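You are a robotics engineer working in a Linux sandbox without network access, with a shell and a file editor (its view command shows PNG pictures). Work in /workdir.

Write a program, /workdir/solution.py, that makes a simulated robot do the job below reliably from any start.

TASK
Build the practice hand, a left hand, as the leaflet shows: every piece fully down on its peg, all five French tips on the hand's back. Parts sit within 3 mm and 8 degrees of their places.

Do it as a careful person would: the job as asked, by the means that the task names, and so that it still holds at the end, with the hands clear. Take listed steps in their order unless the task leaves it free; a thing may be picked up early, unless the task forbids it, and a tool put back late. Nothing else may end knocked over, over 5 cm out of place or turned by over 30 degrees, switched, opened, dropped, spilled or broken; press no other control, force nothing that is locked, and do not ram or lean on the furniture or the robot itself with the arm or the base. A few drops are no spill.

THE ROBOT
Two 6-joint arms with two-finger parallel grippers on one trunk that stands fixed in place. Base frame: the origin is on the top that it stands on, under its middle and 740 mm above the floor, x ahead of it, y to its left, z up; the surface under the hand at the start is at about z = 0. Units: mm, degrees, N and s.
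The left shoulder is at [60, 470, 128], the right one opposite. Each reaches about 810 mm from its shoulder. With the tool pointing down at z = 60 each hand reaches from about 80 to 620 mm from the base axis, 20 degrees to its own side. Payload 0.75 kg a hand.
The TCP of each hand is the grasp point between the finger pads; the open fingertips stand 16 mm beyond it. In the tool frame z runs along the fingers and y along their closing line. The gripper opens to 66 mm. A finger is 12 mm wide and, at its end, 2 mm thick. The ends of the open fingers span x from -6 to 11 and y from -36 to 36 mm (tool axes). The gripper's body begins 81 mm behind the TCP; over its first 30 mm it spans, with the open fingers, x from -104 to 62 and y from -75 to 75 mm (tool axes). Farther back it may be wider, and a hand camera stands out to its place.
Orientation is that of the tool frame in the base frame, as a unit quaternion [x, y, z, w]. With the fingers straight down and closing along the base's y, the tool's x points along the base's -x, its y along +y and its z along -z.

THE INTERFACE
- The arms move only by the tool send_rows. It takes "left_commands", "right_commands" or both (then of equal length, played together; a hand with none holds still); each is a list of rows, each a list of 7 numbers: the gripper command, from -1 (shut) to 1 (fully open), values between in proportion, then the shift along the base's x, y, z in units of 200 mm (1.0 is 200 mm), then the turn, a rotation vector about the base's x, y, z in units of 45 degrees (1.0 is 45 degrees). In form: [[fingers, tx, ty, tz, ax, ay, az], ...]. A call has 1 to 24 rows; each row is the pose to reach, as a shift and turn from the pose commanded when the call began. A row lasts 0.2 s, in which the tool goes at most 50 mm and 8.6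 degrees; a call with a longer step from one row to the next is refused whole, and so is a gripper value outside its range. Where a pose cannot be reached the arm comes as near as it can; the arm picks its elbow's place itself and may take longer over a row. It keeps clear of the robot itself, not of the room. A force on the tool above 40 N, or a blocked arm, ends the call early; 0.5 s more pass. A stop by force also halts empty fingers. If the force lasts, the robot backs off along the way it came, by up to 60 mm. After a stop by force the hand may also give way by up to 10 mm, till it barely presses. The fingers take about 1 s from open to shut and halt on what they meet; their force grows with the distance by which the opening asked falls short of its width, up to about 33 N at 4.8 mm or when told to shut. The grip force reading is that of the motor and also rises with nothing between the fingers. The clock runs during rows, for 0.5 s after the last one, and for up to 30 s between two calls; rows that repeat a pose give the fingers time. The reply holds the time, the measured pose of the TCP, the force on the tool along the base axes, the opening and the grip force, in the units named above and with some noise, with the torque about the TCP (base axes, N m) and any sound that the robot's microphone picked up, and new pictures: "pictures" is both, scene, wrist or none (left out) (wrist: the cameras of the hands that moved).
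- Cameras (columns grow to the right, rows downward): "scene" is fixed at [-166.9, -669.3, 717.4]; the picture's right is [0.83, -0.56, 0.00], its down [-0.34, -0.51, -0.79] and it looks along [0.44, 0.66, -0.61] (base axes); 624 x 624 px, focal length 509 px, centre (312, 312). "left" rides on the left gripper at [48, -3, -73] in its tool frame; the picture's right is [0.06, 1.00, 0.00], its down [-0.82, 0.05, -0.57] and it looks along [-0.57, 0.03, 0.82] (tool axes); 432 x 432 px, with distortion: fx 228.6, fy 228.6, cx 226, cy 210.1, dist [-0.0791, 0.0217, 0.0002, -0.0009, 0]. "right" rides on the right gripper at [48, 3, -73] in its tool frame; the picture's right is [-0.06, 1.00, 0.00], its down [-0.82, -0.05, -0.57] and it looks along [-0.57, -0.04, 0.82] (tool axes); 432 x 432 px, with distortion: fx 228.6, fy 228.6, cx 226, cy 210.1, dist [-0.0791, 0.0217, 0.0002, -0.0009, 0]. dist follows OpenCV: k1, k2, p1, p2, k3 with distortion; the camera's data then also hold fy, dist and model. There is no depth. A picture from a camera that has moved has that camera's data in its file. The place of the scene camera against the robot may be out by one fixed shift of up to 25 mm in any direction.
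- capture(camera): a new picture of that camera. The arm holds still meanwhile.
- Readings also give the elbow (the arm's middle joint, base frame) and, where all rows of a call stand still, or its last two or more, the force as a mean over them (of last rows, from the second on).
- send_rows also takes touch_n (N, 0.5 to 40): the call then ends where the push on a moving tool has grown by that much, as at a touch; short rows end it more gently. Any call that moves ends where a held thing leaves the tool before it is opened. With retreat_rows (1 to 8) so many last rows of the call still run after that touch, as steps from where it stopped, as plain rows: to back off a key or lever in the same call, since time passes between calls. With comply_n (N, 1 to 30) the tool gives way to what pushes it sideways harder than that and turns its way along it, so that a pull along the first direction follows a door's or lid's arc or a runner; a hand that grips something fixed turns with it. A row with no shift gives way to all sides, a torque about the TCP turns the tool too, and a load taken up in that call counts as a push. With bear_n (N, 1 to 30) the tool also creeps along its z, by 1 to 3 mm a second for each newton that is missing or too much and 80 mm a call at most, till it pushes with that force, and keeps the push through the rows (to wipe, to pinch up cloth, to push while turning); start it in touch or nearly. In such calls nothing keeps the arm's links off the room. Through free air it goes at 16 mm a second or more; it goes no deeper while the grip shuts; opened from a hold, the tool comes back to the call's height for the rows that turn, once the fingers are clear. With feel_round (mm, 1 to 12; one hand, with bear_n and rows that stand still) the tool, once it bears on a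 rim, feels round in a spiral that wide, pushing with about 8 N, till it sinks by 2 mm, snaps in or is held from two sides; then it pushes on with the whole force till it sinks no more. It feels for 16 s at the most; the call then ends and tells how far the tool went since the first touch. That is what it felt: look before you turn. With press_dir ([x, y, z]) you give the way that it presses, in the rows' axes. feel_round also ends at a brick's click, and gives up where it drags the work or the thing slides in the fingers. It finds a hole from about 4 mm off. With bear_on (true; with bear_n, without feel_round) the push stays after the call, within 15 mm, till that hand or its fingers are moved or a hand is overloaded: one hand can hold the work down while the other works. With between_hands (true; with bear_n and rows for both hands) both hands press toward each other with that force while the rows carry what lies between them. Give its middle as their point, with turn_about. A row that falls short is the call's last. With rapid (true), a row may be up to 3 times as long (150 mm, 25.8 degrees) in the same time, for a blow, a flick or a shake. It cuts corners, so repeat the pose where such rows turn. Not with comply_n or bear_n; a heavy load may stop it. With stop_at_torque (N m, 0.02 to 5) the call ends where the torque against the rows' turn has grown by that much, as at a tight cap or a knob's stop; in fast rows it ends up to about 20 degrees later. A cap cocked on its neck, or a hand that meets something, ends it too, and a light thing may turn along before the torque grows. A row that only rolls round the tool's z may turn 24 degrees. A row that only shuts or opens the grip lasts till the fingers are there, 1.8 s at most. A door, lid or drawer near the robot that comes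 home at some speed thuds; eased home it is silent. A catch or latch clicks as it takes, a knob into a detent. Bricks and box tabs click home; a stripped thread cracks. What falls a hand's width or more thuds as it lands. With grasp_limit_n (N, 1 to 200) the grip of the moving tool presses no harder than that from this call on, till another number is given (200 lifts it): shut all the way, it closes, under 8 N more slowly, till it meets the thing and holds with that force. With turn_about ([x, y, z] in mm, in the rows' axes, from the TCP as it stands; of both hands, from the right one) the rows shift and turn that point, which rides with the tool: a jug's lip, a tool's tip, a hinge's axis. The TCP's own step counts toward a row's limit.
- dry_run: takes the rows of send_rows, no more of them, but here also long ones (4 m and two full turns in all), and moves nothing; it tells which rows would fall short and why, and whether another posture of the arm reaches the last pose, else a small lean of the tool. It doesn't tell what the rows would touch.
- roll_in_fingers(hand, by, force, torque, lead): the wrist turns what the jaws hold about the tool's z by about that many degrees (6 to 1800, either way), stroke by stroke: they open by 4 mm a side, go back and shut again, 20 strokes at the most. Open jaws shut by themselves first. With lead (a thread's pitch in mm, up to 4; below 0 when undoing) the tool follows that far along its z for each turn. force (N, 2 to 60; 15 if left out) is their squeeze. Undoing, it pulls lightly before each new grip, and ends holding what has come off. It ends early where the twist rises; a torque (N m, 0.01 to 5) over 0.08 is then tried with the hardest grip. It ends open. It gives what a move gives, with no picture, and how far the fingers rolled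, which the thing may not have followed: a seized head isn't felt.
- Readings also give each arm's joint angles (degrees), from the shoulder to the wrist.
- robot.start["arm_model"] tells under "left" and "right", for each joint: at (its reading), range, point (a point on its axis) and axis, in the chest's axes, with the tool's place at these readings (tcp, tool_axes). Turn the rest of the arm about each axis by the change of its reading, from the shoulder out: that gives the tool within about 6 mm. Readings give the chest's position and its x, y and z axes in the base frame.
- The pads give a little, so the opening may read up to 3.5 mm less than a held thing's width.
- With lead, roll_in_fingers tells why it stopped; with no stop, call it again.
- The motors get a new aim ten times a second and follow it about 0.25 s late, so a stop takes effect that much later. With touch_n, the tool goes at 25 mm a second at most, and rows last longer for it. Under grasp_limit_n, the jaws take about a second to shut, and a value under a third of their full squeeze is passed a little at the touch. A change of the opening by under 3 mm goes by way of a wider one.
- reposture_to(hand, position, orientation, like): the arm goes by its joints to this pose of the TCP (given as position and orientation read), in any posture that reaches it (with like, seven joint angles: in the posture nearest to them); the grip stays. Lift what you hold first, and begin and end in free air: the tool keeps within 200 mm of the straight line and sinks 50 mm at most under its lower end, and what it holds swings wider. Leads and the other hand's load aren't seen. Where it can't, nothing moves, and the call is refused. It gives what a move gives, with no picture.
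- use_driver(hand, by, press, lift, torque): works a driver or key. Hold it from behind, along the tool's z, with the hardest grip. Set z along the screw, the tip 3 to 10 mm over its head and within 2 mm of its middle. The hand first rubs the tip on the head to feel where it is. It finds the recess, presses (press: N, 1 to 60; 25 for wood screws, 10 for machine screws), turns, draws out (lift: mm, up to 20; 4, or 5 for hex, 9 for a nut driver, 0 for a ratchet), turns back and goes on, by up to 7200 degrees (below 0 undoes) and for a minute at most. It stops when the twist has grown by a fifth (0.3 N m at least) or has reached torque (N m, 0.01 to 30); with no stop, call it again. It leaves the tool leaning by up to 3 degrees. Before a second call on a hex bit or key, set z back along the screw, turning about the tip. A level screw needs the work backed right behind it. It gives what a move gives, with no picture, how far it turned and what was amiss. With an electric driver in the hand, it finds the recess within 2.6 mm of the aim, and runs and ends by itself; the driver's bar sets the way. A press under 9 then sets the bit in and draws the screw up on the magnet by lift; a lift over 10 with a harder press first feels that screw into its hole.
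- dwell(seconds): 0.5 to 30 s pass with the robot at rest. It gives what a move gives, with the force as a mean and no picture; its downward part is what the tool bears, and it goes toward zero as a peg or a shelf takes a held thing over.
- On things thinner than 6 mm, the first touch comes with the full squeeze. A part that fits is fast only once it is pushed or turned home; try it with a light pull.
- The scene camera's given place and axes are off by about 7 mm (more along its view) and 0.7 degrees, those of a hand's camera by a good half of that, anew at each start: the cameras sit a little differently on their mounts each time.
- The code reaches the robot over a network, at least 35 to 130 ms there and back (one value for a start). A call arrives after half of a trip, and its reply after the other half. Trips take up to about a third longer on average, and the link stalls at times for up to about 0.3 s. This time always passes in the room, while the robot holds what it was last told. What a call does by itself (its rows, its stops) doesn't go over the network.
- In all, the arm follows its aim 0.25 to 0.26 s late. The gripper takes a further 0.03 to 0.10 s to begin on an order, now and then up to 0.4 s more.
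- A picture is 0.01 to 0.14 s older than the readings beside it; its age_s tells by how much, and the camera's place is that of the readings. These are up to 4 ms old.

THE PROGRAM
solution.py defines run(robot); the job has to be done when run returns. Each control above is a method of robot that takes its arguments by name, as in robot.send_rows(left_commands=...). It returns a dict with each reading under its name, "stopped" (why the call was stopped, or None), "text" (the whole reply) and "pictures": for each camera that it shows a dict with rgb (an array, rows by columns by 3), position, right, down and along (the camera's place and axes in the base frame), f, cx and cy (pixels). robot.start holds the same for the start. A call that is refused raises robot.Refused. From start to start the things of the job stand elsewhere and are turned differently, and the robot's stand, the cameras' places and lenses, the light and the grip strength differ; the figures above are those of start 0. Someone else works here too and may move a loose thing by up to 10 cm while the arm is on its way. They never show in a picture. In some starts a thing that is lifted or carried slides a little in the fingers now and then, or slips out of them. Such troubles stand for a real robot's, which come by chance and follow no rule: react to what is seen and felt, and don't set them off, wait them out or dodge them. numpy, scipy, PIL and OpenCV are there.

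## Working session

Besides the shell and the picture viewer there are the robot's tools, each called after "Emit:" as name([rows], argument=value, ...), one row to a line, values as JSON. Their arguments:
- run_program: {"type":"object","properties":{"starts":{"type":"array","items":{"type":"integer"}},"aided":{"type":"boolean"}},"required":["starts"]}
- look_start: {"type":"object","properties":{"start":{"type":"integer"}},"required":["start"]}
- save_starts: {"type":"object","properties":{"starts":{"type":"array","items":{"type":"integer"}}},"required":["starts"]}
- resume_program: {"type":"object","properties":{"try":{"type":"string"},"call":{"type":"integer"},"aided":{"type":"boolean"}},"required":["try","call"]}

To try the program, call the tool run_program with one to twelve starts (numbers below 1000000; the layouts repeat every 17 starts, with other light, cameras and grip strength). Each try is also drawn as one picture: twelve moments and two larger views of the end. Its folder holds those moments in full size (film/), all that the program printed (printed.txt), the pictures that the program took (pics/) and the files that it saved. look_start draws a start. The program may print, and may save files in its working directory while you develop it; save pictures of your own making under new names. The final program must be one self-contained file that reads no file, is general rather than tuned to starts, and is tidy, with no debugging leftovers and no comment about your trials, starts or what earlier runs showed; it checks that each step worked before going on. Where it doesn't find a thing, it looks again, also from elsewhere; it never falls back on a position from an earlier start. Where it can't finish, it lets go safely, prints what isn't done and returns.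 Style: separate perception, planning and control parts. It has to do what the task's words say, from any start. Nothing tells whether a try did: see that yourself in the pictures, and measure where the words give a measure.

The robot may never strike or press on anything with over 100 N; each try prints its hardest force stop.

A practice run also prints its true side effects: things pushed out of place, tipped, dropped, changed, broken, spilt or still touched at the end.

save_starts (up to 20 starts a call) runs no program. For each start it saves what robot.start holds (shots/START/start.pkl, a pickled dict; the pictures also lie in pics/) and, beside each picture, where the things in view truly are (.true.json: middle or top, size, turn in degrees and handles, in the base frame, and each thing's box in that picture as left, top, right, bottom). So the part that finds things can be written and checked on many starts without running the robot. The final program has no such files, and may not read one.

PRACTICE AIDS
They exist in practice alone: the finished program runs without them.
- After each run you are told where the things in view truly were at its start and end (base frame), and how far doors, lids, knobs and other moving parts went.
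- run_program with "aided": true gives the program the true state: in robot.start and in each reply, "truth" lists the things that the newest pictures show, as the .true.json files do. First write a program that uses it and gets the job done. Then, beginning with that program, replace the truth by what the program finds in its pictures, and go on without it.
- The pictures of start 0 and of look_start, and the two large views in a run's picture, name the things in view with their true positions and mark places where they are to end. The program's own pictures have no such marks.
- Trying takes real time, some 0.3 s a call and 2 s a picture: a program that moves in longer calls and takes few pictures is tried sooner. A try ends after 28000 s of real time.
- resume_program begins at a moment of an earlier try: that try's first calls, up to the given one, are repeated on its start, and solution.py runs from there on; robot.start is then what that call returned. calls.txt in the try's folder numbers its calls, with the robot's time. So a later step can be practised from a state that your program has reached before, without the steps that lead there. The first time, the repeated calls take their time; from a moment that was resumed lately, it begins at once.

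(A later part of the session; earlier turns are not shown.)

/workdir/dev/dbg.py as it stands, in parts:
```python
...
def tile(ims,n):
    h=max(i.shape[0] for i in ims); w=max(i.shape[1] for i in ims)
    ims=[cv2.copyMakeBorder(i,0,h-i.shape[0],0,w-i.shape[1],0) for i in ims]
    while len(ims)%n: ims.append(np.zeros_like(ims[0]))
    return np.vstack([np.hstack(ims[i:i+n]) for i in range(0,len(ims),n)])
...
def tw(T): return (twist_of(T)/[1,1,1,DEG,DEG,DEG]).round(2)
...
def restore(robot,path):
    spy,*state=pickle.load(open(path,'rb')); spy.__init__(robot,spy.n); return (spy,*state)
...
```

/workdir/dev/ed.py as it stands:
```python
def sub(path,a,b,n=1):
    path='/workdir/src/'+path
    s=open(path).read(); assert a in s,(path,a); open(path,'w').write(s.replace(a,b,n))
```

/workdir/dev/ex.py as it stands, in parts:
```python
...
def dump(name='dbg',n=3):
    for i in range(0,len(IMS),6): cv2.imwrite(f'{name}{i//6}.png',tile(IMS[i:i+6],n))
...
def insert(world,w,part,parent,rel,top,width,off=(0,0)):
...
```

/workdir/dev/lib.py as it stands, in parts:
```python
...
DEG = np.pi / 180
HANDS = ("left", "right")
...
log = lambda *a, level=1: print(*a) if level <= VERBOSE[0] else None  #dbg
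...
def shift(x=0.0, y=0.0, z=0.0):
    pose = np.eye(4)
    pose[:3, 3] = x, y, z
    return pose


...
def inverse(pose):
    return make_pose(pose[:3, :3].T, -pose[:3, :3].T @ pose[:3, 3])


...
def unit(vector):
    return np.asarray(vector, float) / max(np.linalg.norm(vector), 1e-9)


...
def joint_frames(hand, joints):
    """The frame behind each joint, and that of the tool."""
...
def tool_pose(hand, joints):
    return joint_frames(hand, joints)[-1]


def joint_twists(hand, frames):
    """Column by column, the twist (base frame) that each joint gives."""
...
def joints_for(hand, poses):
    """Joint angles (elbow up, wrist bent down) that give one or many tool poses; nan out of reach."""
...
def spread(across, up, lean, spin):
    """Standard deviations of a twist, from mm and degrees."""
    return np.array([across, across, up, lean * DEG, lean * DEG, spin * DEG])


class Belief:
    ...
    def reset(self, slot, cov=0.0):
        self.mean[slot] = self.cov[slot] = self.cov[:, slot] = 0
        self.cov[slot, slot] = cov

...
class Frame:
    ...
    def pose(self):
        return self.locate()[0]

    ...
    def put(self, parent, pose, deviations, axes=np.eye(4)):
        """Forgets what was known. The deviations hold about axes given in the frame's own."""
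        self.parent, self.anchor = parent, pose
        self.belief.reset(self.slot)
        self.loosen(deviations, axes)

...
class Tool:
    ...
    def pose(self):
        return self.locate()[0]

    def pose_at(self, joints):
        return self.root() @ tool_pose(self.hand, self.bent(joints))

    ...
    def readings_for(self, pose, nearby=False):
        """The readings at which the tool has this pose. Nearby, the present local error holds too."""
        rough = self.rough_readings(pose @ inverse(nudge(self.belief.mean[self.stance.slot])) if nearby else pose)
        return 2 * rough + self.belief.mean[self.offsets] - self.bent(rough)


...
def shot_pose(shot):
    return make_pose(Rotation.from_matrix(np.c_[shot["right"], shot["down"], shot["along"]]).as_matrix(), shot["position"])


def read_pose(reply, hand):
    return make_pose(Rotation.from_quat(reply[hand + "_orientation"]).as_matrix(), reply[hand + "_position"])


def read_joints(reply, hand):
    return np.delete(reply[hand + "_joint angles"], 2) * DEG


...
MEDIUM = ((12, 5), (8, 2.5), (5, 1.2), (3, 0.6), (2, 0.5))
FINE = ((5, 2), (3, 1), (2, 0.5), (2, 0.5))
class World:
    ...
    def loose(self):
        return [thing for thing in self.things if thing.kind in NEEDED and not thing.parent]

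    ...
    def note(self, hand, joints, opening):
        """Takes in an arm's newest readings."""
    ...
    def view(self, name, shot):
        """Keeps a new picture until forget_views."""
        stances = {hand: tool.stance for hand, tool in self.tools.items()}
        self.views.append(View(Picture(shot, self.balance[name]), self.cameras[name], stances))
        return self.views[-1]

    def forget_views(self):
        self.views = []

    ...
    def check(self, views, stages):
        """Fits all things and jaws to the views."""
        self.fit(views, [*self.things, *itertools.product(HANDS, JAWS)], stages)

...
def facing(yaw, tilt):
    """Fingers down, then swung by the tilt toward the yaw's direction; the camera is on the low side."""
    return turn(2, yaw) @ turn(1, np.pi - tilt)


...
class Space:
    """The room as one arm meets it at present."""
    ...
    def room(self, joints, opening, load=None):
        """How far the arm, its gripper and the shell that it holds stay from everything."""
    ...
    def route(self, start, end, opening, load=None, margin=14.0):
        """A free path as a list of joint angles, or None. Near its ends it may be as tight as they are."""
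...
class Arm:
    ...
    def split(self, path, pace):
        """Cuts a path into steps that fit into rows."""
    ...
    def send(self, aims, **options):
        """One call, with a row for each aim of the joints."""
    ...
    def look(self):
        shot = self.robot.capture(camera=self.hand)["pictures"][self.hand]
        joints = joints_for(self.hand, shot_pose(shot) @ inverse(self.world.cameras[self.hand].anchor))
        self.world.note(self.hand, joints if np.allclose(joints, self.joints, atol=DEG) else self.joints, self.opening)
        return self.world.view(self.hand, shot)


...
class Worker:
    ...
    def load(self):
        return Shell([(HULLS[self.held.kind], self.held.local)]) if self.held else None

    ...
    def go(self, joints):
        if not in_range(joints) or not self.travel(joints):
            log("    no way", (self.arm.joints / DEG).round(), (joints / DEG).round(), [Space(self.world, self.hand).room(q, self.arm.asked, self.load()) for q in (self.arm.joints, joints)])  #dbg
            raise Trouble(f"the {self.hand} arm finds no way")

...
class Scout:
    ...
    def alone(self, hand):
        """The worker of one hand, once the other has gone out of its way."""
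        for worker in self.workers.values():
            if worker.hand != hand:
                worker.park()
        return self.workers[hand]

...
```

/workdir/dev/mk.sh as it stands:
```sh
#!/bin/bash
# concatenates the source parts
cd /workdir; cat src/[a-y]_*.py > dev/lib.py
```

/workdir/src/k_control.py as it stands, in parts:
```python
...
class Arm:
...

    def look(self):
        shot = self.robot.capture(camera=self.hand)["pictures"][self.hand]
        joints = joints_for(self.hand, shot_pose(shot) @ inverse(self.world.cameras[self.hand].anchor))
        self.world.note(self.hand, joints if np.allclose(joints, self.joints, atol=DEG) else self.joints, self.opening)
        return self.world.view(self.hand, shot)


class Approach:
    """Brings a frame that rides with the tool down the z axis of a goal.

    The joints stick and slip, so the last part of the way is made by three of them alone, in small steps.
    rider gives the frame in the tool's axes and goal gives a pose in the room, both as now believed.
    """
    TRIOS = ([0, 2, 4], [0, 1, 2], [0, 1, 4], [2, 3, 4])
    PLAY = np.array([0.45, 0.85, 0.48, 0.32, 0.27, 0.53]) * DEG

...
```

```bash
cd /workdir; grep -v "INCH\|None\|seen 0\|^\[[0-9]*\]       " runs/018_start4/full.txt | sed -n 8,125p | cut -c1-150 | awk '{$1=$1};1' | paste -sd'|' | fold -w 4000
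```

```text
[10] own 1.4 -1.2 33.7 0.6 0.4 0.5|[11] both 0.4 -0.9 31.8 0.7 0.5 0.4 True|[11] near 0.6 -0.3 21.7 0.5 0.2 0.4|[12] seen 1.4 -0.7 22.1 0.5 0.3 0.3|[12] gate -0.8 0.4 17.8 0.7 0.5 0.4|[12] felt -1.5 0.5 14.1 0.7 0.5 0.4 True|[13] seen -0.3 0.2 14.4 0.6 0.6 0.2|[14] both -1.1 0.9 31.0 1.1 1.1 0.6 True|[14] near 0.0 0.1 21.2 0.7 0.5 0.5|[15] seen 0.6 -0.3 21.3 0.6 0.6 0.4|[15] gate -0.1 -0.0 18.9 0.6 0.4 0.5|[15] felt -1.0 0.6 -0.2 0.4 -0.1 0.1 True|[16] seen -0.2 0.2 -0.1 0.4 0.2 -0.0|[17] left 0.1 -0.1 0.1 0.0 0.2 0.0|[18] cuff [ 160. -216. 11.] True ('right', '1.2', True)|[20] grasp -0.7 -0.5 0.7 -0.9 0.1 0.2|[20] width 52.5 of 53.0|[22] in hand 0.6 0.3 0.4 1.4 -0.2 0.8|[23] askew 0.2 1.9 0.7 28.1 0.6 0.7 1.0|[23] askew 0.2 1.9 0.7 28.1 0.6 0.7 1.0|[24] own -0.3 -1.3 14.0 0.6 1.2 0.4|[25] both -1.2 -1.6 12.5 0.7 1.9 0.3 True|[25] near -0.9 1.0 1.9 0.5 1.5 0.4|[26] seen 0.1 0.5 1.8 0.6 1.5 0.2|[26] gate 0.2 -0.0 1.0 0.3 1.0 0.2|[26] felt 1.3 -0.7 0.3 0.1 0.6 0.2 True|[27] seen 2.1 -0.9 0.6 0.0 0.4 -0.5|[28] left -1.6 0.8 0.2 0.1 -0.5 -0.8|[29] palm [ 323. -197. 52.] True ('right', '1.1', True)|[31] grasp -0.2 -0.0 1.3 0.8 0.8 0.2|[31] width 24.4 of 29.2|[33] in hand -0.4 0.0 0.6 -1.0 0.7 0.2|[34] askew 0.3 -0.8 -0.3 44.8 0.8 0.7 0.6|[34] askew 0.3 -0.8 -0.3 44.8 0.8 0.7 0.6|[35] own -2.0 0.4 31.5 0.7 0.5 0.9|[36] both -0.9 0.5 29.4 0.6 0.3 0.8 True|[36] near 0.3 0.3 21.6 0.5 0.1 0.9|[37] seen -1.1 1.0 21.6 0.5 0.3 0.8|[37] gate 1.7 -1.1 16.6 0.0 -0.1 0.8|[37] felt 1.9 -1.1 0.5 -0.0 -0.2 0.7 True|[38] seen 1.0 -0.5 0.7 0.1 -0.3 0.4|[39] left 0.3 -0.2 0.2 0.1 0.1 0.1|[40] thumb joint [277. 57. 23.] True ('right', '0.8', True)|[42] grasp -0.1 0.5 0.2 -0.3 -0.1 -0.1|[42] width 18.3 of 20.5|[44] in hand 0.3 0.1 0.5 1.1 0.8 1.8|[44] no way [ 65. 35. 74. 6. 52. -10.]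 [ 48. 26. 63. 5. 89. 140.] [6.3408050537109375, 15.20985221862793]|[46] thumb joint [277. 55. 23.] True ('right', '0.8', True)|[48] grasp -0.1 0.3 -0.5 -0.6 -0.7 -0.0|[48] width 18.3 of 20.5|[50] in hand 0.4 0.1 1.2 1.4 0.0 1.6|[51] askew 1.9 5.7 1.2 27.6 -3.1 -3.8 -2.3|[51] askew 0.7 3.0 0.7 37.0 -2.4 -3.5 -1.6|[52] own 1.0 -1.0 24.2 -1.5 -2.3 -0.7|[53] both -0.5 -0.8 24.9 -1.2 -2.4 -0.6 True|[53] near 0.3 -0.6 14.0 -0.9 -1.8 -0.2|[54] seen 0.1 -1.3 14.1 -0.8 -1.7 -0.2|[54] gate 1.5 -0.5 12.4 -0.8 -1.8 -0.2|[54] felt 2.0 1.3 0.2 0.2 -0.6 0.2 False|[55] seen 1.1 0.4 0.2 0.6 -1.0 0.4|[56] left -0.1 0.2 -0.3 -0.1 0.3 0.4|[56] short joint 30 36 319 0.49|[56] fingertip 90 44 287 0.42|[57] little finger's long joint [ 462. -120. 27.] True ('right', '4.3', True)|[59] grasp -0.1 -0.9 0.8 0.0 0.5 0.5|[59] width 16.2 of 17.8|[61] in hand 1.0 -0.4 0.3 -1.7 -0.9 0.3|[62] askew 1.3 2.2 1.5 44.9 -2.3 -3.4 3.1|[62] askew 1.3 2.2 1.5 44.9 -2.3 -3.4 3.1|[63] own 1.3 -0.1 24.5 -0.9 -2.8 3.1|[64] both 0.7 -0.3 22.9 -1.1 -1.9 3.1 True|[64] near -0.6 -0.3 15.0 -0.7 -1.2 2.9|[65] seen 0.4 -0.3 15.2 -0.7 -1.2 2.5|[65] gate -0.4 0.0 12.9 -0.5 -1.2 2.4|[65] felt -0.2 0.9 -0.3 0.4 -0.5 1.9 True|[66] seen 0.6 0.2 0.2 0.5 -0.0 1.8|[67] left -0.4 -0.2 0.3 0.1 -0.6 0.4|[68] ring finger's long joint [362. 277. 27.] True ('left', '1.1', True)|[70] grasp -0.5 0.5 0.9 0.3 0.6 0.5|[70] width 15.7 of 17.5|[72] in hand 1.9 -0.2 0.1 -1.4 -2.0 -3.6|[73] askew 1.9 1.0 1.0 37.1 0.8 0.9 -0.9|[73] askew 0.4 1.5 -1.9 38.6 0.4 -0.8 -1.4|[74] own 1.4 -0.2 24.8 0.2 0.1 -1.2|[75] both 0.5 0.1 25.7 0.3 1.0 -1.1 True|[75] near -0.3 0.7 15.5 0.2 0.9 -0.5|[76] seen 1.1 0.9 15.5 0.1 1.0 -0.9|[76] gate -0.3 -0.5 13.7 0.1 1.0 -0.8|[76] felt 1.4 -1.3 10.1 0.2 0.5 -0.5 True|[77] seen 2.8 -1.0 10.4 -0.3 0.6 -0.8|[78] both 3.1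 1.7 26.2 0.5 0.3 -1.1 True|[78] near -0.6 0.1 13.6 -0.2 1.0 -0.8|[79] seen 1.3 0.3 13.8 -0.2 0.9 -0.8|[79] gate 0.4 -0.2 13.6 -0.2 0.8 -0.9|[79] felt -0.1 -0.3 10.7 -0.2 0.7 -0.5 True|[80] seen 1.6 0.1 11.0 -0.4 0.8 -0.6|[81] both 0.9 -0.7 27.4 -0.2 0.6 -0.9 True|[81] near -0.6 0.5 13.4 -0.3 0.8 -0.3|[82] seen 1.2 0.5 13.9 -0.4 0.5 -0.0|[82] gate -0.0 -0.1 11.8 -0.2 0.7 0.1|[82] felt 0.6 0.1 10.2 -0.2 0.6
 0.2 True|[83] seen 2.2 0.5 10.5 -0.1 0.2 0.1|[84] both 3.0 0.5 21.4 -0.1 0.5 -0.2 True|[84] near -0.2 0.5 12.9 -0.3 0.9 0.3|[85] seen 1.5 0.8 13.2 -0.3 0.9 0.1|[85] gate -1.4 0.6 9.6 -0.3 1.1 0.2|[85] felt -2.1 -0.7 6.0 -0.5 1.4 0.2 True|[86] seen -0.3 -0.5 6.6 -0.8 1.1 -0.1|[87] both -1.9 -1.7 25.9 -0.8 1.0 -0.2 True|[87] near -0.2 0.2 15.1 -0.2 0.5 0.5|[88] seen 1.6 0.5 15.3 -0.2 0.7 0.3|[88] gate 0.1 1.8 10.4 -0.1 0.6 0.8|[88] felt 0.1 1.9 10.3 -0.1 0.5 0.9 True|[89] seen 1.8 2.0 10.6 -0.2 0.2 0.4|[90] both 0.2 4.6 25.6 0.4 -0.2 0.3 True|[90] near 0.9 0.2 14.5 -0.2 0.5 0.3|[91] seen 2.0 0.3 14.4 -0.4 0.6 0.3|[91] gate -1.6 -0.4 11.5 -0.7 1.0 0.3
```

```bash
cd /workdir; cat > solution.py <<'E'
import sys; sys.path.insert(0,'/workdir/dev')
from dbg import *
def run(robot):
    spy,job=restore(robot,'/workdir/runs/018_start4/state231.pkl'); world=job.world
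    w=job.scout.alone('right'); arm=w.arm; out=[]
    for tilt,joints in ((5,range(6)),(35,(3,4))):
        w.go(w.tool.readings_for(shift(372,-40,205)@facing(90*DEG,tilt*DEG)))
        world.check([arm.look()],MEDIUM); world.forget_views()
        for j in joints:
            big=(.35,.45,.45,.6,.5,.8)[j]
            for step in (2,1,-1,-1,-1,-1,-1,1,1,1,1):
                d=np.zeros(6); d[j]=step*big*DEG; arm.send([arm.aim+d]); v=arm.look()
                saved=world.belief.mean.copy(),world.belief.cov.copy()
                sl=w.tool.stance.slot; world.belief.reset(sl,np.diag(spread(3,3,1,1)**2))
                world.check([v],FINE); out.append((tilt,j,arm.joints.copy(),w.tool.pose,w.tool.pose_at(arm.joints),arm.aim.copy()))
                world.belief.mean[:],world.belief.cov[:]=saved; world.forget_views()
    pickle.dump(out,open('out.pkl','wb'))
E
```

```text
(no output)
```

Emit:
resume_program(try="018_start4", call=231, aided=true)

```text
start 4: the program ran to its end; ended at 452 s after 182 calls; force stops 0; side effects: none; picture: runs/019_start4/film.png
truly, at the start (base frame, mm): wrist piece middle [262.0, -62.0, 37.0], turned 35.0 degrees; gold cuff middle [163.0, -215.0, 12.0], turned -173.0 degrees; palm piece middle [326.0, -195.0, 56.0], turned 98.0 degrees; long finger joint middle [209.0, 355.0, 24.0], turned -85.0 degrees; short finger joint middle [208.0, 285.0, 22.0], turned -110.0 degrees; fingertip middle [382.0, 104.0, 22.0], turned 49.0 degrees; long finger joint middle [465.0, -119.0, 30.0], turned 41.0 degrees; short finger joint middle [403.0, 270.0, 22.0], turned 172.0 degrees; fingertip middle [279.0, 304.0, 22.0], turned 151.0 degrees; long finger joint middle [189.0, -81.0, 30.0], turned 30.0 degrees;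 short finger joint middle [204.0, 63.0, 22.0], turned 161.0 degrees; fingertip middle [276.0, -144.0, 22.0], turned 27.0 degrees; long finger joint middle [365.0, 277.0, 30.0], turned 0.0 degrees; short finger joint middle [400.0, 381.0, 16.0], turned 160.0 degrees; fingertip middle [452.0, 215.0, 22.0], turned -68.0 degrees; thumb joint middle [280.0, 57.0, 26.0], turned 74.0 degrees
truly, at the end (base frame, mm): wrist piece middle [375.0, -10.0, 55.0], turned 91.0 degrees; gold cuff middle [377.0, -8.0, 30.0], turned -95.0 degrees; palm piece middle [459.0, -110.0, 24.0], turned 151.0 degrees; long finger joint middle [209.0, 355.0, 24.0], turned -85.0 degrees; short finger joint middle [208.0, 285.0, 22.0], turned -110.0 degrees; fingertip middle [382.0, 104.0, 22.0], turned 49.0 degrees; long finger joint middle [483.0, -156.0, 9.0], turned -23.0 degrees; short finger joint middle [403.0, 270.0, 22.0], turned 172.0 degrees; fingertip middle [279.0, 304.0, 22.0], turned 151.0 degrees; long finger joint middle [189.0, -81.0, 30.0], turned 30.0 degrees; short finger joint middle [204.0, 63.0, 22.0], turned 161.0 degrees; fingertip middle [276.0, -144.0, 22.0], turned 27.0 degrees; long finger joint middle [365.0, 277.0, 30.0], turned 0.0 degrees; short finger joint middle [400.0, 381.0, 16.0], turned 160.0 degrees; fingertip middle [452.0, 215.0, 22.0], turned -68.0 degrees; thumb joint middle [280.0, 57.0, 26.0], turned 74.0 degrees
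```

```bash
cd /workdir; ls runs/019_start4 runs/019_start4/film | tr '\n' ' '; python -c "
import cv2
im=cv2.imread('runs/019_start4/film.png'); print(im.shape); cv2.imwrite('/tmp/a.png',im[:600])"; sed -n '1,4p' runs/019_start4/calls.txt | cut -c1-200; sed -n '226,236p' runs/018_start4/calls.txt | cut -c1-160
```

```text
runs/019_start4: calls.txt film film.png out.pkl pics printed.txt solution.py  runs/019_start4/film: 00_81s.png 01_111s.png 02_137s.png 03_153s.png 04_184s.png 05_212s.png 06_250s.png 07_279s.png 08_326s.png 09_364s.png 10_427s.png 11_452s.png (1000, 1280, 3)
1 2.9 s send_rows
2 6.6 s send_rows
3 6.7 s capture
4 10.2 s send_rows
226 338.4 s capture
227 338.6 s capture
228 340.3 s send_rows
229 341.7 s send_rows
230 341.9 s capture
231 342.0 s capture
232 346.7 s send_rows
233 349.3 s send_rows
234 349.4 s capture
235 353.8 s send_rows
236 353.9 s capture
```

View /tmp/a.png

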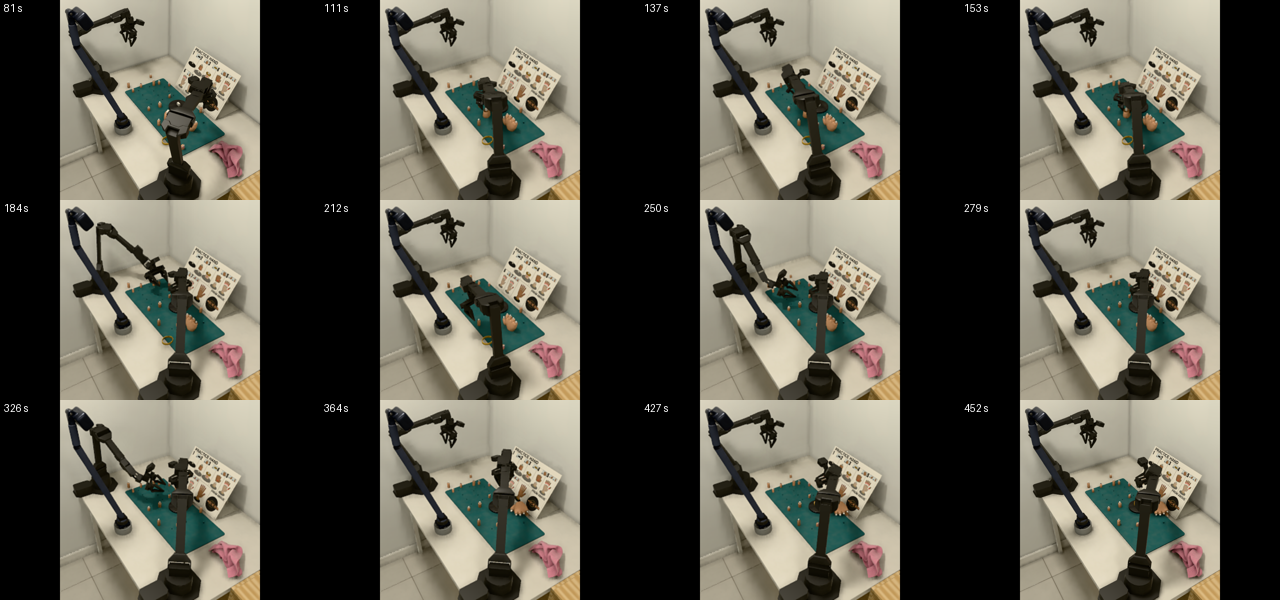

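```bash
cd /workdir/dev; cat > t26.py <<'E'
from dbg import *
O=pickle.load(open('../runs/019_start4/out.pkl','rb'))
for k in range(0,len(O),11):
    R=O[k:k+11]; tilt,j=R[0][:2]; q0=R[0][2]
    # residual in joint space
    D=np.array([joints_for('right',tool_pose('right',r[2])@inverse(r[4])@r[3])-r[2] for r in R])/DEG
    P=np.array([r[3][:3,3]-r[4][:3,3] for r in R]); P-=P[0]
    J=joint_twists('right',joint_frames('right',q0)); lev=J[:3,j]+np.cross(J[3:,j],R[0][4][:3,3])
    print(tilt,'j',j+1,'q',(q0/DEG).round())
    print('  aim ',np.array([(r[5]-R[0][5])[j] for r in R]).__truediv__(DEG).round(2))
    print('  read',np.array([(r[2]-q0)[j] for r in R]).__truediv__(DEG).round(2))
    print('  resid',(D[:,j]-D[0,j]).round(2))
    if j<5: print('  mm   ',(P@unit(lev)).round(1),'other',np.linalg.norm(P-np.outer(P@unit(lev),unit(lev)),axis=1).max().round(1))
E
python t26.py
```

```text
5 j 1 q [ 52.  37.  34.   5. 103. -35.]
  aim  [ 0.    0.35  0.   -0.35 -0.7  -1.05 -1.4  -1.05 -0.7  -0.35  0.  ]
  read [ 0.    0.05  0.09  0.09 -0.35 -0.55 -1.06 -1.05 -0.74 -0.55 -0.2 ]
  resid [ 0.    0.01  0.   -0.03  0.02 -0.    0.01 -0.04 -0.01 -0.02  0.03]
  mm    [ 0.   0.  -0.  -0.2  0.1  0.1  0.  -0.2 -0.1 -0.1  0.1] other 0.5
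5 j 2 q [ 51.  37.  36.   5. 102. -35.]
  aim  [ 0.    0.45  0.   -0.45 -0.9  -1.35 -1.8  -1.35 -0.9  -0.45  0.  ]
  read [ 0.    0.5   0.46  0.5   0.49  0.18 -0.07 -0.26 -0.27 -0.34 -0.37]
  resid [ 0.   -0.01 -0.    0.11 -0.04 -0.04  0.05  0.01 -0.07  0.06  0.1 ]
  mm    [ 0.  -0.   0.1  0.1 -0.   0.1  0.1  0.2  0.2 -0.   0. ] other 0.6
5 j 3 q [ 52.  37.  37.   5. 102. -35.]
  aim  [ 0.    0.45  0.   -0.45 -0.9  -1.35 -1.8  -1.35 -0.9  -0.45  0.  ]
  read [ 0.    0.32 -0.02 -0.67 -1.37 -1.32 -1.09 -2.33 -0.99 -0.53  0.53]
  resid [ 0.    0.08 -0.02  0.    0.12 -0.05 -0.81  0.32  0.16 -0.   -1.22]
  mm    [ 0.   0.  -0.  -0.  -0.3 -0.2 -0.6  0.2 -0.1 -0.2 -0.8] other 1.4
5 j 4 q [ 52.  38.  37.   6. 102. -35.]
  aim  [ 0.   0.6  0.  -0.6 -1.2 -1.8 -2.4 -1.8 -1.2 -0.6  0. ]
  read [ 0.    0.63  0.33 -0.57 -1.04 -1.35 -2.09 -2.08 -1.44 -0.75 -0.21]
  resid [ 0.    0.    0.   -0.01 -0.05 -0.01 -0.13 -0.09 -0.03 -0.03 -0.04]
  mm    [ 0.   0.  -0.1 -0.2  0.2  0.1  0.6  0.4  0.4  0.  -0. ] other 1.5
5 j 5 q [ 52.  38.  36.   6. 103. -35.]
  aim  [ 0.   0.5  0.  -0.5 -1.  -1.5 -2.  -1.5 -1.  -0.5  0. ]
  read [ 0.    0.13  0.04  0.14 -0.52 -1.31 -2.02 -1.38 -1.74 -1.31 -0.76]
  resid [ 0.    0.04  0.01  0.02  0.13  0.02 -0.08 -0.01 -0.    0.05  0.07]
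  mm    [ 0.  -0.   0.1  0.  -0.2 -0.1  0.1 -0.  -0.2 -0.3 -0.1] other 0.4
5 j 6 q [ 52.  38.  37.   6. 103. -34.]
  aim  [ 0.   0.8  0.  -0.8 -1.6 -2.4 -3.2 -2.4 -1.6 -0.8  0. ]
  read [ 0.    0.91  0.62 -0.02 -0.83 -1.43 -2.51 -2.26 -1.51 -0.86 -0.11]
  resid [ 0.   -0.02 -0.01 -0.02 -0.02  0.    0.   -0.03 -0.01  0.02  0.17]
35 j 4 q [ 45.  18.  78.  31.  60. -52.]
  aim  [ 0.   0.6  0.  -0.6 -1.2 -1.8 -2.4 -1.8 -1.2 -0.6  0. ]
  read [ 0.    0.94  0.47 -0.04 -0.77 -1.28 -1.77 -1.35 -1.3  -0.31  0.14]
  resid [ 0.   -0.01  0.04 -0.01 -0.01 -0.01 -0.03  0.02  0.02  0.01  0.01]
  mm    [ 0.  -0.2 -0.2 -0.  -0.   0.1  0.  -0.1 -0.1 -0.1 -0. ] other 0.3
35 j 5 q [ 44.  18.  79.  31.  61. -52.]
  aim  [ 0.   0.5  0.  -0.5 -1.  -1.5 -2.  -1.5 -1.  -0.5  0. ]
  read [ 0.    0.76  0.53  0.12 -0.28 -1.08 -1.62 -0.93 -0.77 -0.41 -0.01]
  resid [ 0.    0.09  0.06  0.11  0.04  0.06  0.02  0.03 -0.04  0.1   0.07]
  mm    [ 0.   0.   0.2 -0.1  0.2  0.   0.1  0.4  0.5  0.   0.2] other 0.3
```

```bash
cd /workdir/dev; cat bot.py | head -34; python - <<'E'
from dbg import *
for s in (0,4,7):
    st=pickle.load(open(f'../shots/{s}/start.pkl','rb'))
    for h in HANDS: print(s,h,st[h+'_position'],st[h+'_orientation'],tw(inverse(read_pose(st,h))@shot_pose(st['pictures'][h])), st['pictures'][h]['position'],st['pictures'][h]['along'])
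L=pickle.load(open('../runs/005_start6/log.pkl','rb')); print(type(L),len(L),type(L[3]),L[3].keys() if hasattr(L[3],'keys') else [type(x) for x in L[3]])
E
```

```text
import numpy as np, pickle, time
from kin import *
class Bot:
    def __init__(s,robot):
        s.robot=robot; s.r=robot.start; s.log=[]; s.pics=[]
        s.cmd={h:pose(s.r,h) for h in('left','right')}
        s.g={'left':1,'right':1}
    def rows(s,h,poses,g=None,**k):
        p0,R0=s.cmd[h]
        if g is not None: s.g[h]=g
        rows=[[float(x) for x in [s.g[h],*((p-p0)/200),*(Ro.from_matrix(R@R0.T).as_rotvec(degrees=True)/45)]] for p,R in poses]
        s.r=s.robot.send_rows(**{h+'_commands':rows},**k)
        s.cmd[h]=poses[-1]
        s.log.append((h,s.cmd[h],{a:b for a,b in s.r.items() if a!='pictures'}))
        if s.r['stopped']: print('STOP',s.r['stopped'])
        return s.r
    def go(s,h,p,R,g=None,v=30,hold=0,**k):
        p0,R0=s.cmd[h]; p=np.array(p,float); d=p-p0; rv=Ro.from_matrix(R@R0.T).as_rotvec()
        n=int(max(1,np.ceil(np.linalg.norm(d)/v),np.ceil(np.degrees(np.linalg.norm(rv))/7)))
        P=[(p0+d*(i+1)/n,Ro.from_rotvec(rv*(i+1)/n).as_matrix()@R0) for i in range(n)]+[(p,R)]*hold
        for i in range(0,len(P),20): s.rows(h,P[i:i+20],g,**k)
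        return s.r
    def goq(s,h,q,g=None,hold=0,**k):
        q0=ik(h,*s.cmd[h]); q=np.array(q,float); n=1
        while True:
            P=[fk(h,q0+(q-q0)*i/n) for i in range(n+1)]
            if all(np.linalg.norm(a[0]-b[0])<40 and Ro.from_matrix(a[1]@b[1].T).magnitude()<np.radians(8) for a,b in zip(P,P[1:])): break
            n+=1
        P=P[1:]+[P[-1]]*hold
        for i in range(0,len(P),18): s.rows(h,P[i:i+18],g,**k)
        return s.r
    def cap(s,c):
        r=s.robot.capture(camera=c); s.pics.append(dict(cam=c,pic=r['pictures'][c],truth=r.get('truth'),read={a:b for a,b in s.r.items() if a not in('pictures','truth')})); return r
    def save(s): pickle.dump(dict(log=s.log,pics=s.pics),open('log.pkl','wb'))
0 left [284.8, 306.8, 334.6] [0.002, 1.0, 0.004, -0.007] [ 46.8   -3.4  -72.28 -28.17 -26.29  83.67] [239.  303.  407.5] [ 0.5619  0.0411 -0.8262]
0 right [394.8, -470.0, 202.3] [-0.003, 1.0, -0.001, -0.009] [ 48.01   2.24 -73.25 -26.92 -28.46  90.25] [ 348.1 -467.9  276.4] [ 0.5591 -0.0316 -0.8285]
4 left [296.0, 194.9, 260.8] [0.002, 1.0, 0.007, -0.006] [ 48.55  -3.98 -72.38 -28.11 -26.42  83.61] [248.3 190.1 333.7] [ 0.5643  0.0443 -0.8244]
4 right [281.9, -54.6, 260.9] [-0.004, 1.0, -0.01, -0.006] [ 48.15   3.41 -73.11 -26.92 -28.54  90.18] [234.6 -50.1 334.5] [ 0.565  -0.0458 -0.8238]
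7 left [298.3, 190.8, 291.7] [0.002, 1.0, 0.008, -0.007] [ 49.2   -2.74 -72.17 -28.15 -26.38  83.68] [250.1 187.1 364.5] [ 0.5626  0.0465 -0.8254]
7 right [280.6, -61.2, 269.6] [-0.003, 1.0, -0.009, -0.004] [ 47.17   3.46 -73.5  -26.95 -28.39  90.12] [234.  -56.7 343.4] [ 0.5673 -0.043  -0.8224]Traceback (most recent call last):
  File "<stdin>", line 5, in <module>
KeyError: 3
```

```bash
cd /workdir/dev; python - <<'E'
from dbg import *
for s in (6,2,15):
    L=pickle.load(open(f'../runs/005_start{s}/log.pkl','rb'))['pics']; st=pickle.load(open(f'../shots/{s}/start.pkl','rb'))
    for h in HANDS:
        M=np.array([tw(inverse(read_pose(p['read'],h))@shot_pose(p['pic'])) for p in L if p['cam']==h])
        print(s,h,'start',tw(inverse(read_pose(st,h))@shot_pose(st['pictures'][h])),'later',np.median(M,0).round(2),(1.5*np.median(abs(M-np.median(M,0)),0)).round(2))
E
```

```text
6 left start [ 47.61  -1.73 -72.18 -28.17 -26.51  83.66] later [ 48.13  -1.91 -72.25 -28.09 -26.48  83.69] [0.9  0.39 0.3  0.06 0.06 0.06]
6 right start [ 47.81   2.52 -72.99 -26.81 -28.56  90.3 ] later [ 48.33   2.46 -72.82 -26.87 -28.59  90.26] [0.67 0.24 0.21 0.06 0.05 0.05]
2 left start [ 48.27  -3.28 -72.27 -27.89 -26.43  83.65] later [ 48.31  -3.41 -72.5  -27.98 -26.42  83.59] [0.59 0.55 0.26 0.09 0.14 0.07]
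2 right start [ 47.87   3.15 -73.06 -26.72 -28.49  90.19] later [ 47.68   3.18 -73.14 -26.81 -28.42  90.18] [0.47 0.25 0.21 0.12 0.09 0.09]
15 left start [ 48.82  -3.71 -72.45 -28.11 -26.64  83.7 ] later [ 47.95  -3.66 -72.31 -28.09 -26.5   83.7 ] [1.28 0.56 0.28 0.08 0.09 0.05]
15 right start [ 47.79   3.56 -73.47 -26.93 -28.6   90.22] later [ 47.34   3.27 -73.12 -26.83 -28.58  90.25] [0.35 0.45 0.21 0.11 0.1  0.06]
```

```bash
cd /workdir/dev; python - <<'E'
from dbg import *
spy,world,workers=pickle.load(open('../runs/015_start4/state49.pkl','rb'))
for h in HANDS: print(h,tw(world.cameras[h].anchor),tw(world.cameras[h].local))
E
cat > ../solution.py <<'E'
import sys; sys.path.insert(0,'/workdir/dev')
from dbg import *
def run(robot):
    h='left'; st=robot.start; M0=inverse(read_pose(st,h))@shot_pose(st['pictures'][h]); print('start',tw(M0)[:3]); P0=read_pose(st,h)
    for i in range(9):
        r=robot.send_rows(left_commands=[[1,.1*(i%3==0),0,0,0,0,0]]*2,pictures='wrist')
        c=[robot.capture(camera=h)['pictures'][h] for _ in range(2)]
        P=read_pose(r,h); print(i,r[h+'_position'],'same call',tw(inverse(P)@shot_pose(r['pictures'][h]))[:3],'cap',*[tw(inverse(P)@shot_pose(k))[:3] for k in c], r['pictures'][h].get('age_s'))
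E
```

```text
left [ 48.55  -3.98 -72.38 -28.11 -26.42  83.61] [ 43.55  -3.49 -68.6  -28.05 -26.31  83.55]
right [ 48.15   3.41 -73.11 -26.92 -28.54  90.18] [ 50.24   4.56 -73.75 -27.1  -28.3   90.15]
```

Emit:
run_program(starts=[4], aided=true)

```text
start 4: the program ran to its end; ended at 12 s after 27 calls; force stops 0; side effects: none; picture: runs/020_start4/film.png
truly, at the start (base frame, mm): wrist piece middle [262.0, -62.0, 37.0], turned 35.0 degrees; gold cuff middle [163.0, -215.0, 12.0], turned -173.0 degrees; palm piece middle [326.0, -195.0, 56.0], turned 98.0 degrees; long finger joint middle [209.0, 355.0, 24.0], turned -85.0 degrees; short finger joint middle [208.0, 285.0, 22.0], turned -110.0 degrees; fingertip middle [382.0, 104.0, 22.0], turned 49.0 degrees; long finger joint middle [465.0, -119.0, 30.0], turned 41.0 degrees; short finger joint middle [403.0, 270.0, 22.0], turned 172.0 degrees; fingertip middle [279.0, 304.0, 22.0], turned 151.0 degrees; long finger joint middle [189.0, -81.0, 30.0], turned 30.0 degrees; short finger joint middle [204.0, 63.0, 22.0], turned 161.0 degrees; fingertip middle [276.0, -144.0, 22.0], turned 27.0 degrees; long finger joint middle [365.0, 277.0, 30.0], turned 0.0 degrees; short finger joint middle [400.0, 381.0, 16.0], turned 160.0 degrees; fingertip middle [452.0, 215.0, 22.0], turned -68.0 degrees; thumb joint middle [280.0, 57.0, 26.0], turned 74.0 degrees
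truly, at the end (base frame, mm): wrist piece middle [262.0, -62.0, 37.0], turned 35.0 degrees; gold cuff middle [163.0, -215.0, 12.0], turned -173.0 degrees; palm piece middle [326.0, -195.0, 56.0], turned 98.0 degrees; long finger joint middle [209.0, 355.0, 24.0], turned -85.0 degrees; short finger joint middle [208.0, 285.0, 22.0], turned -110.0 degrees; fingertip middle [382.0, 104.0, 22.0], turned 49.0 degrees; long finger joint middle [465.0, -119.0, 30.0], turned 41.0 degrees; short finger joint middle [403.0, 270.0, 22.0], turned 172.0 degrees; fingertip middle [279.0, 304.0, 22.0], turned 151.0 degrees; long finger joint middle [189.0, -81.0, 30.0], turned 30.0 degrees; short finger joint middle [204.0, 63.0, 22.0], turned 161.0 degrees; fingertip middle [276.0, -144.0, 22.0], turned 27.0 degrees; long finger joint middle [365.0, 277.0, 30.0], turned 0.0 degrees; short finger joint middle [400.0, 381.0, 16.0], turned 160.0 degrees; fingertip middle [452.0, 215.0, 22.0], turned -68.0 degrees; thumb joint middle [280.0, 57.0, 26.0], turned 74.0 degrees
start [ 48.55  -3.98 -72.38]
0 [313.4, 195.8, 259.9] same call [ 48.35  -3.97 -72.4 ] cap [ 48.25  -3.97 -72.4 ] [ 48.25  -3.97 -72.4 ] 0.044
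1 [313.5, 195.7, 260.0] same call [ 48.25  -3.97 -72.4 ] cap [ 48.25  -3.97 -72.4 ] [ 48.25  -3.97 -72.5 ] 0.055
2 [313.6, 195.7, 260.1] same call [ 48.11  -4.02 -72.49] cap [ 48.11  -4.02 -72.59] [ 48.11  -4.02 -72.59] 0.023
3 [333.0, 195.1, 259.7] same call [ 48.25  -3.87 -72.5 ] cap [ 48.25  -3.87 -72.5 ] [ 48.25  -3.87 -72.5 ] 0.028
4 [333.2, 195.0, 259.8] same call [ 48.35  -3.92 -72.49] cap [ 48.35  -3.92 -72.49] [ 48.35  -3.92 -72.49] 0.053
5 [333.3, 195.0, 259.9] same call [ 48.35  -4.02 -72.49] cap [ 48.35  -4.02 -72.49] [ 48.35  -4.02 -72.49] 0.054
6 [353.7, 195.4, 258.9] same call [ 48.5   -3.98 -72.5 ] cap [ 48.4   -3.97 -72.5 ] [ 48.4   -3.97 -72.5 ] 0.045
7 [353.9, 195.4, 259.0] same call [ 48.5   -4.12 -72.49] cap [ 48.5   -4.12 -72.49] [ 48.5   -4.12 -72.49] 0.036
8 [354.0, 195.3, 259.1] same call [ 48.5   -4.12 -72.49] cap [ 48.5   -4.12 -72.49] [ 48.5   -4.12 -72.49] 0.038
```

```bash
cd /workdir/dev; python - <<'E'
from dbg import *
for s in (6,15):
    L=pickle.load(open(f'../runs/005_start{s}/log.pkl','rb'))['pics']
    for h in HANDS:
        R=[p for p in L if p['cam']==h]
        M=np.array([tw(inverse(read_pose(p['read'],h))@shot_pose(p['pic'])) for p in R])[:,:3]; M-=np.median(M,0)
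        Q=np.array([read_joints(p['read'],h) for p in R]); Rm=np.array([read_pose(p['read'],h)[:3,:3] for p in R])
        Pm=np.array([read_pose(p['read'],h)[:3,3] for p in R])
        Wd=np.einsum('nij,nj->ni',Rm,M)
        # constant base-frame offset + tool-frame offset
        A=np.concatenate([Rm.transpose(0,2,1),np.tile(np.eye(3),(len(R),1,1))],2).reshape(-1,6); x=np.linalg.lstsq(A,M.ravel(),rcond=None)[0]
        # reading vs. kinematics of the joint readings
        K=np.array([tool_pose(h,q)[:3,3] for q in Q]); C=np.array([(shot_pose(p['pic'])@inverse(np.array(inverse(read_pose(R[0]['read'],h))@shot_pose(R[0]['pic']))))[:3,3] for p in R])
        print(s,h,M.std(0).round(2),'fit',x.round(2),(M.ravel()-A@x).reshape(-1,3).std(0).round(2),'tcp-fk',(Pm-K).mean(0).round(2),(Pm-K).std(0).round(2),'cam-fk',(C-K).std(0).round(2))
    print(np.c_[M[:14],Wd[:14],Q[:14]/DEG].round(1))
E
ls ../runs/018_start4/pics | wc -l; grep INCH ../runs/018_start4/full.txt | sed -n 150,152p
```

```text
6 left [0.75 0.64 0.32] fit [ 0.16  1.19 -0.7  -0.21 -0.92 -0.64] [0.13 0.16 0.17] tcp-fk [ 0.03 -0.05  0.02] [0.25 0.19 0.29] cam-fk [0.66 0.85 0.34]
6 right [0.49 0.3  0.24] fit [ 0.59 -0.33  0.16  0.02  0.48  0.18] [0.17 0.18 0.16] tcp-fk [-0.03  0.05 -0.01] [0.2  0.26 0.23] cam-fk [0.26 0.45 0.23]
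[[ -0.3  -0.1   0.4   0.5   0.2  -0.2  75.8  -3.8 119.9 -26.9  42.3  55.5]
 [ -0.5   0.1   0.3   0.6   0.1   0.   89.5  -2.8 120.1 -33.5  65.5 102.1]
 [  0.7   0.8  -0.1   0.2  -1.1   0.2  51.   40.9  38.8   0.4 103.2 -96.4]
 [ -0.    0.2  -0.4  -0.1  -0.1   0.4  29.6  -6.4 108.7  15.5  76.8 -79.9]
 [  0.   -0.4   0.2   0.3  -0.2  -0.2  53.7  -4.2 107.6   1.5  77.3  -5.2]
 [  0.6  -0.   -0.1   0.4  -0.5   0.1  65.1  19.6  75.4   1.2  87.4 -63.3]
 [ -0.2  -0.1  -0.1   0.3   0.    0.1  58.   -0.2 106.5   0.9  73.9  21.5]
 [  0.6   0.4  -0.3   0.1  -0.7   0.2  59.6   3.5 103.1  15.8  71.6 -76. ]
 [ -0.1  -0.1   0.1   0.2   0.1  -0.  100.1 -15.6 146.3 -57.   26.3  83.4]
 [  0.2   0.   -0.2   0.1  -0.2   0.2  21.8  10.7  89.5  15.7  79.2 -82.1]
 [ -0.5   0.5   0.3   0.7   0.2  -0.3  48.8  19.9  82.5  -0.2  76.7  79.6]
 [ -0.4  -0.1   0.1   0.4   0.   -0.1  64.7  23.6  69.7   0.4  86.8  50.8]
 [ -0.2  -0.    0.4   0.4   0.1  -0.2  93.3 -11.7 126.  -33.3  64.5  95.4]
 [  0.2  -0.2  -0.1   0.   -0.3   0.1  51.  -20.4 130.1   1.2  70.6  -4.7]]
15 left [0.89 0.79 0.38] fit [-1.09 -0.75 -0.87 -0.24  0.77 -0.84] [0.17 0.17 0.18] tcp-fk [ 0.06 -0.02  0.01] [0.18 0.2  0.22] cam-fk [0.87 0.82 0.35]
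15 right [0.39 0.54 0.22] fit [-0.2   0.66  0.09  0.35 -0.42  0.  ] [0.17 0.18 0.14] tcp-fk [ 0.04  0.05 -0.02] [0.25 0.2  0.21] cam-fk [0.43 0.45 0.28]
[[  -0.2    0.1    0.     0.1    0.2   -0.    52.    -9.1   99.9   -0.2   89.4   12.3]
 [  -0.1   -0.8   -0.     0.4    0.7    0.1   23.3   15.4   74.3   15.3   95.8 -120.2]
 [  -0.1   -1.3    0.3    0.3    1.3   -0.2   18.3    1.7  126.    25.4   86.9 -147.9]
 [  -0.2   -0.5    0.4    0.2    0.6   -0.1   -0.5   17.9  107.    44.8   85.2 -130.8]
 [  -0.2   -0.7    0.1    0.3    0.7   -0.    49.7   12.3  100.9   33.5   68.   -97.7]
 [  -0.3   -1.     0.     0.3    0.9    0.    46.4   16.1   83.3   15.8   84.4 -102.4]
 [  -0.4   -0.1    0.     0.2    0.3    0.2   70.9  -25.7  148.2   22.    19.2  -29.6]
 [  -0.2   -0.8    0.1    0.3    0.8    0.    19.    33.7   72.2   32.   100.6 -128.8]
 [  -0.1    0.     0.4   -0.     0.2   -0.3   83.6  -21.6  136.     0.1   49.7    0.3]
 [   0.6   -0.9    0.3   -0.2    1.1    0.1   34.8  -15.8  126.5   28.7   80.   163.9]
 [   0.1    0.3    0.1   -0.2    0.2   -0.1   78.3   17.5   96.8  -27.9   45.6   56.7]
 [   0.6    0.4   -0.1   -0.7    0.3    0.1   58.5   -2.1   96.9   -1.    86.    47.9]
 [   0.8    0.    -0.2   -0.7    0.3   -0.2   76.9   10.5  104.5  -31.8   73.2  110.3]
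 [  -0.1   -1.     0.3   -0.     1.    -0.3   29.3   -2.9  118.6   19.8   88.9 -143.3]]
376
[77] INCH left 0 50.64 28.864 57.06 17.321 74.638 -47.653 1.0 -1.0 1.0 1.0 -1.0 -1.0 -0.084 0.0 -2.355 0.0 2.139 0.0 -0.45 -0.0 -0.48 0.0 0.27 -0.0 -0.242 -0.148 -2.652 -0.286 2.337 0.12
[78] INCH left 0 50.473 29.113 53.705 17.002 77.171 -47.445 -1.0 -1.0 -1.0 1.0 1.0 -1.0 -0.028 0.0 0.804 0.0 -0.0 0.0 -0.0 -0.0 0.48 0.0 0.0 -0.0 -0.135 -0.404 2.227 0.235 -0.348 -0.393
[78] INCH left 1 50.338 28.708 55.931 17.237 76.823 -47.838 -1.0 -1.0 1.0 1.0 1.0 -1.0 0.031 0.0 0.309 0.0 -0.791 0.0 0.45 -0.0 0.0 0.0 -0.27 -0.0 -0.072 -0.014 -0.061 0.02 0.316 -0.013
```

```bash
cd /workdir/dev; python - <<'E'
from ed import sub
s=open('../src/k_control.py').read()
a=s.index('    def look(self)'); b=s.index('class Approach')
s=s[:a]+'''    def look(self):
        """A view from the hand's camera, taken together with the readings."""
        return self.world.view(self.hand, self.send([self.aim], pictures="wrist")["pictures"][self.hand])


'''+s[b:]
open('../src/k_control.py','w').write(s)
E
./mk.sh; cat > t27.py <<'E'
from dbg import *
spy,job=pickle.load(open('../runs/018_start4/state231.pkl','rb')); world=job.world; w=job.workers['right']
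a,b=np.array([65,35,74,6,52,-10])*DEG,np.array([48,26,63,5,89,140])*DEG
world.note('left',job.workers['left'].home,66); world.note('right',a,18)
p=[t for t in world.loose() if t.kind=='thumb joint'][0]
T=w.tool.pose; print(T[:3,3],p.pose[:3,3],w.tool.pose_at(b)[:3,3])
p.put(w.tool,inverse(T)@shift(z=25)@p.pose,spread(1,1,1,1))
sp=Space(world,'right'); L=w.load(); t0=time.time()
print(sp.route(a,b,18,L,12),time.time()-t0)
for r in (0,10,20,30,70,130):
    print(r,[(lambda q:((q/DEG).round(),round(sp.room(q,18,L),1)))(w.tool.readings_for(shift(z=r)@w.tool.pose_at(q))) for q in (a,b)])
t0=time.time(); [sp.room(a,18,L) for _ in range(200)]; print((time.time()-t0)/200)
E
python t27.py
```

```text
[282.33399956  52.61041665  51.42635249] [276.9334526   56.77405851   6.02284453] [374.82147175 -94.03066813 176.3584159 ]
[array([ 1.13022042,  0.50072333,  1.24681351,  0.10005443,  1.06221969, -0.16800152]), array([0.83383818, 0.49751427, 0.79149797, 0.08886244, 1.8177673 , 2.45217887]), array([0.83775804, 0.45378561, 1.09955743, 0.08726646, 1.55334303, 2.44346095])] 0.19534039497375488
0 [(array([ 65.,  35.,  74.,   6.,  52., -10.]), 1.4), (array([ 48.,  26.,  63.,   5.,  89., 140.]), 20.1)]
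10 [(array([ 65.,  34.,  73.,   6.,  53., -10.]), 2.1), (array([ 48.,  26.,  61.,   5.,  91., 140.]), 24.9)]
20 [(array([ 65.,  34.,  72.,   6.,  55., -10.]), 4.5), (array([ 48.,  26.,  59.,   5.,  93., 140.]), 30.6)]
30 [(array([ 65.,  33.,  71.,   6.,  57., -10.]), 6.2), (array([ 48.,  26.,  56.,   5.,  95., 140.]), 39.2)]
70 [(array([65., 31., 67.,  6., 63., -9.]), 19.3), (array([ 48.,  29.,  45.,   5., 104., 141.]), 55.0)]
130 [(array([65., 31., 56.,  5., 74., -9.]), 43.8), (array([nan, nan, nan, nan, nan, nan]), -100.0)]
0.0014600956439971924
```

```bash
cd /workdir/dev; tail -22 ../runs/018_start4/full.txt | cut -c1-130 | grep -v "seen 0" | tail -12; cat > t28.py <<'E'
import sys,numpy as np
np.set_printoptions(linewidth=200,suppress=True,precision=2)
R=[];first=[];last=None
for f in sys.argv[1:]:
  prev=None
  for l in open(f):
    if 'INCH' in l:
        p=l.split(); v=np.array(p[3:],float); q=v[1:7]
        first.append(prev is None or abs(prev-q).max()>1.0); prev=q+v[25:31]; R.append(v)
R=np.array(R); first=np.array(first); ok=R[:,0]==0
lead,ch,jump,act=R[:,7:13],R[:,13:19],R[:,19:25],R[:,25:31]
print(len(R),'stopped',(~ok).sum())
for j in range(6):
    out=[]
    for name,m in (('first same',first&(ch[:,j]!=0)&(jump[:,j]==0)),('first rev',first&(jump[:,j]!=0)),('same',~first&(ch[:,j]!=0)&(jump[:,j]==0)),('rev',~first&(jump[:,j]!=0)),('idle',(ch[:,j]==0)&~first),('idle1',(ch[:,j]==0)&first)):
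        m=m&ok
        if m.sum()>1:
            e=(act[m,j]-ch[m,j])*(np.sign(ch[m,j]) if name[:4]!='idle' else 1); out.append(f'{name} n{m.sum()} {e.mean():+.2f}±{e.std():.2f}')
    print('j',j+1,' | '.join(out))
E
python t28.py ../runs/018_start4/full.txt
```

```text
[116] INCH left 0 54.21 6.808 103.637 13.286 14.25 -37.609 1.0 -1.0 1.0 -0.268 -1.0 -1.0 0.822 0.0 0.968 0.0 -2.155 0.0 0.0 -0.0 0
[116]       -4.14 5.26 4.1
[116] INCH left 0 54.413 6.577 104.72 15.498 12.006 -40.159 1.0 -1.0 1.0 -0.268 -1.0 -1.0 0.659 0.0 0.886 0.0 -1.811 0.0 0.0 -0.0 
[116]       -2.77 4.30 5.1
[116] INCH left 0 54.727 6.303 105.862 16.493 9.637 -41.648 1.0 -1.0 1.0 -0.268 -1.0 -1.0 0.566 0.0 0.966 0.0 -1.858 0.0 0.0 -0.0 
[116]       -2.70 2.82 5.1
[116] INCH left 0 55.077 5.99 106.992 16.145 7.696 -40.924 1.0 -1.0 1.0 -0.268 -1.0 -1.0 0.647 0.0 1.651 0.0 -3.548 0.0 0.0 -0.0 0
[116]       -1.82 2.41 5.1
[116] INCH left 0 55.4 5.8 108.6 18.8 4.3 -43.9 1.0 -1.0 1.0 -0.268 -1.0 -1.0 0.799 0.0 2.141 0.0 -4.717 0.0 0.0 -0.0 0.0 -0.0 -0.
[116]       -1.11 1.58 5.7
[116] INCH left 0 55.781 5.589 109.997 22.838 1.312 -47.97 1.0 -1.0 1.0 -0.268 -1.0 -1.0 -0.993 0.0 -2.802 0.0 7.365 0.0 -0.45 -0.
[116]       -0.84 -5.00 5.2
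267 stopped 64
j 1 first same n10 +0.04±0.15 | first rev n3 -0.06±0.30 | same n124 -0.06±0.17 | rev n28 -0.05±0.23 | idle n37 -0.02±0.05
j 2 same n9 +0.00±0.09 | idle n180 -0.13±0.40 | idle1 n12 -0.01±0.34
j 3 first same n10 +0.00±0.33 | first rev n4 -0.30±0.53 | same n148 +0.07±0.35 | rev n25 -0.01±0.50 | idle n16 +0.13±0.21
j 4 idle n189 +0.02±0.67 | idle1 n14 +0.11±0.30
j 5 first same n12 -0.00±0.38 | same n124 +0.08±0.38 | rev n41 +0.02±0.32 | idle n24 -0.05±0.24 | idle1 n2 -0.15±0.07
j 6 idle n189 -0.03±0.71 | idle1 n14 -0.30±0.49
```

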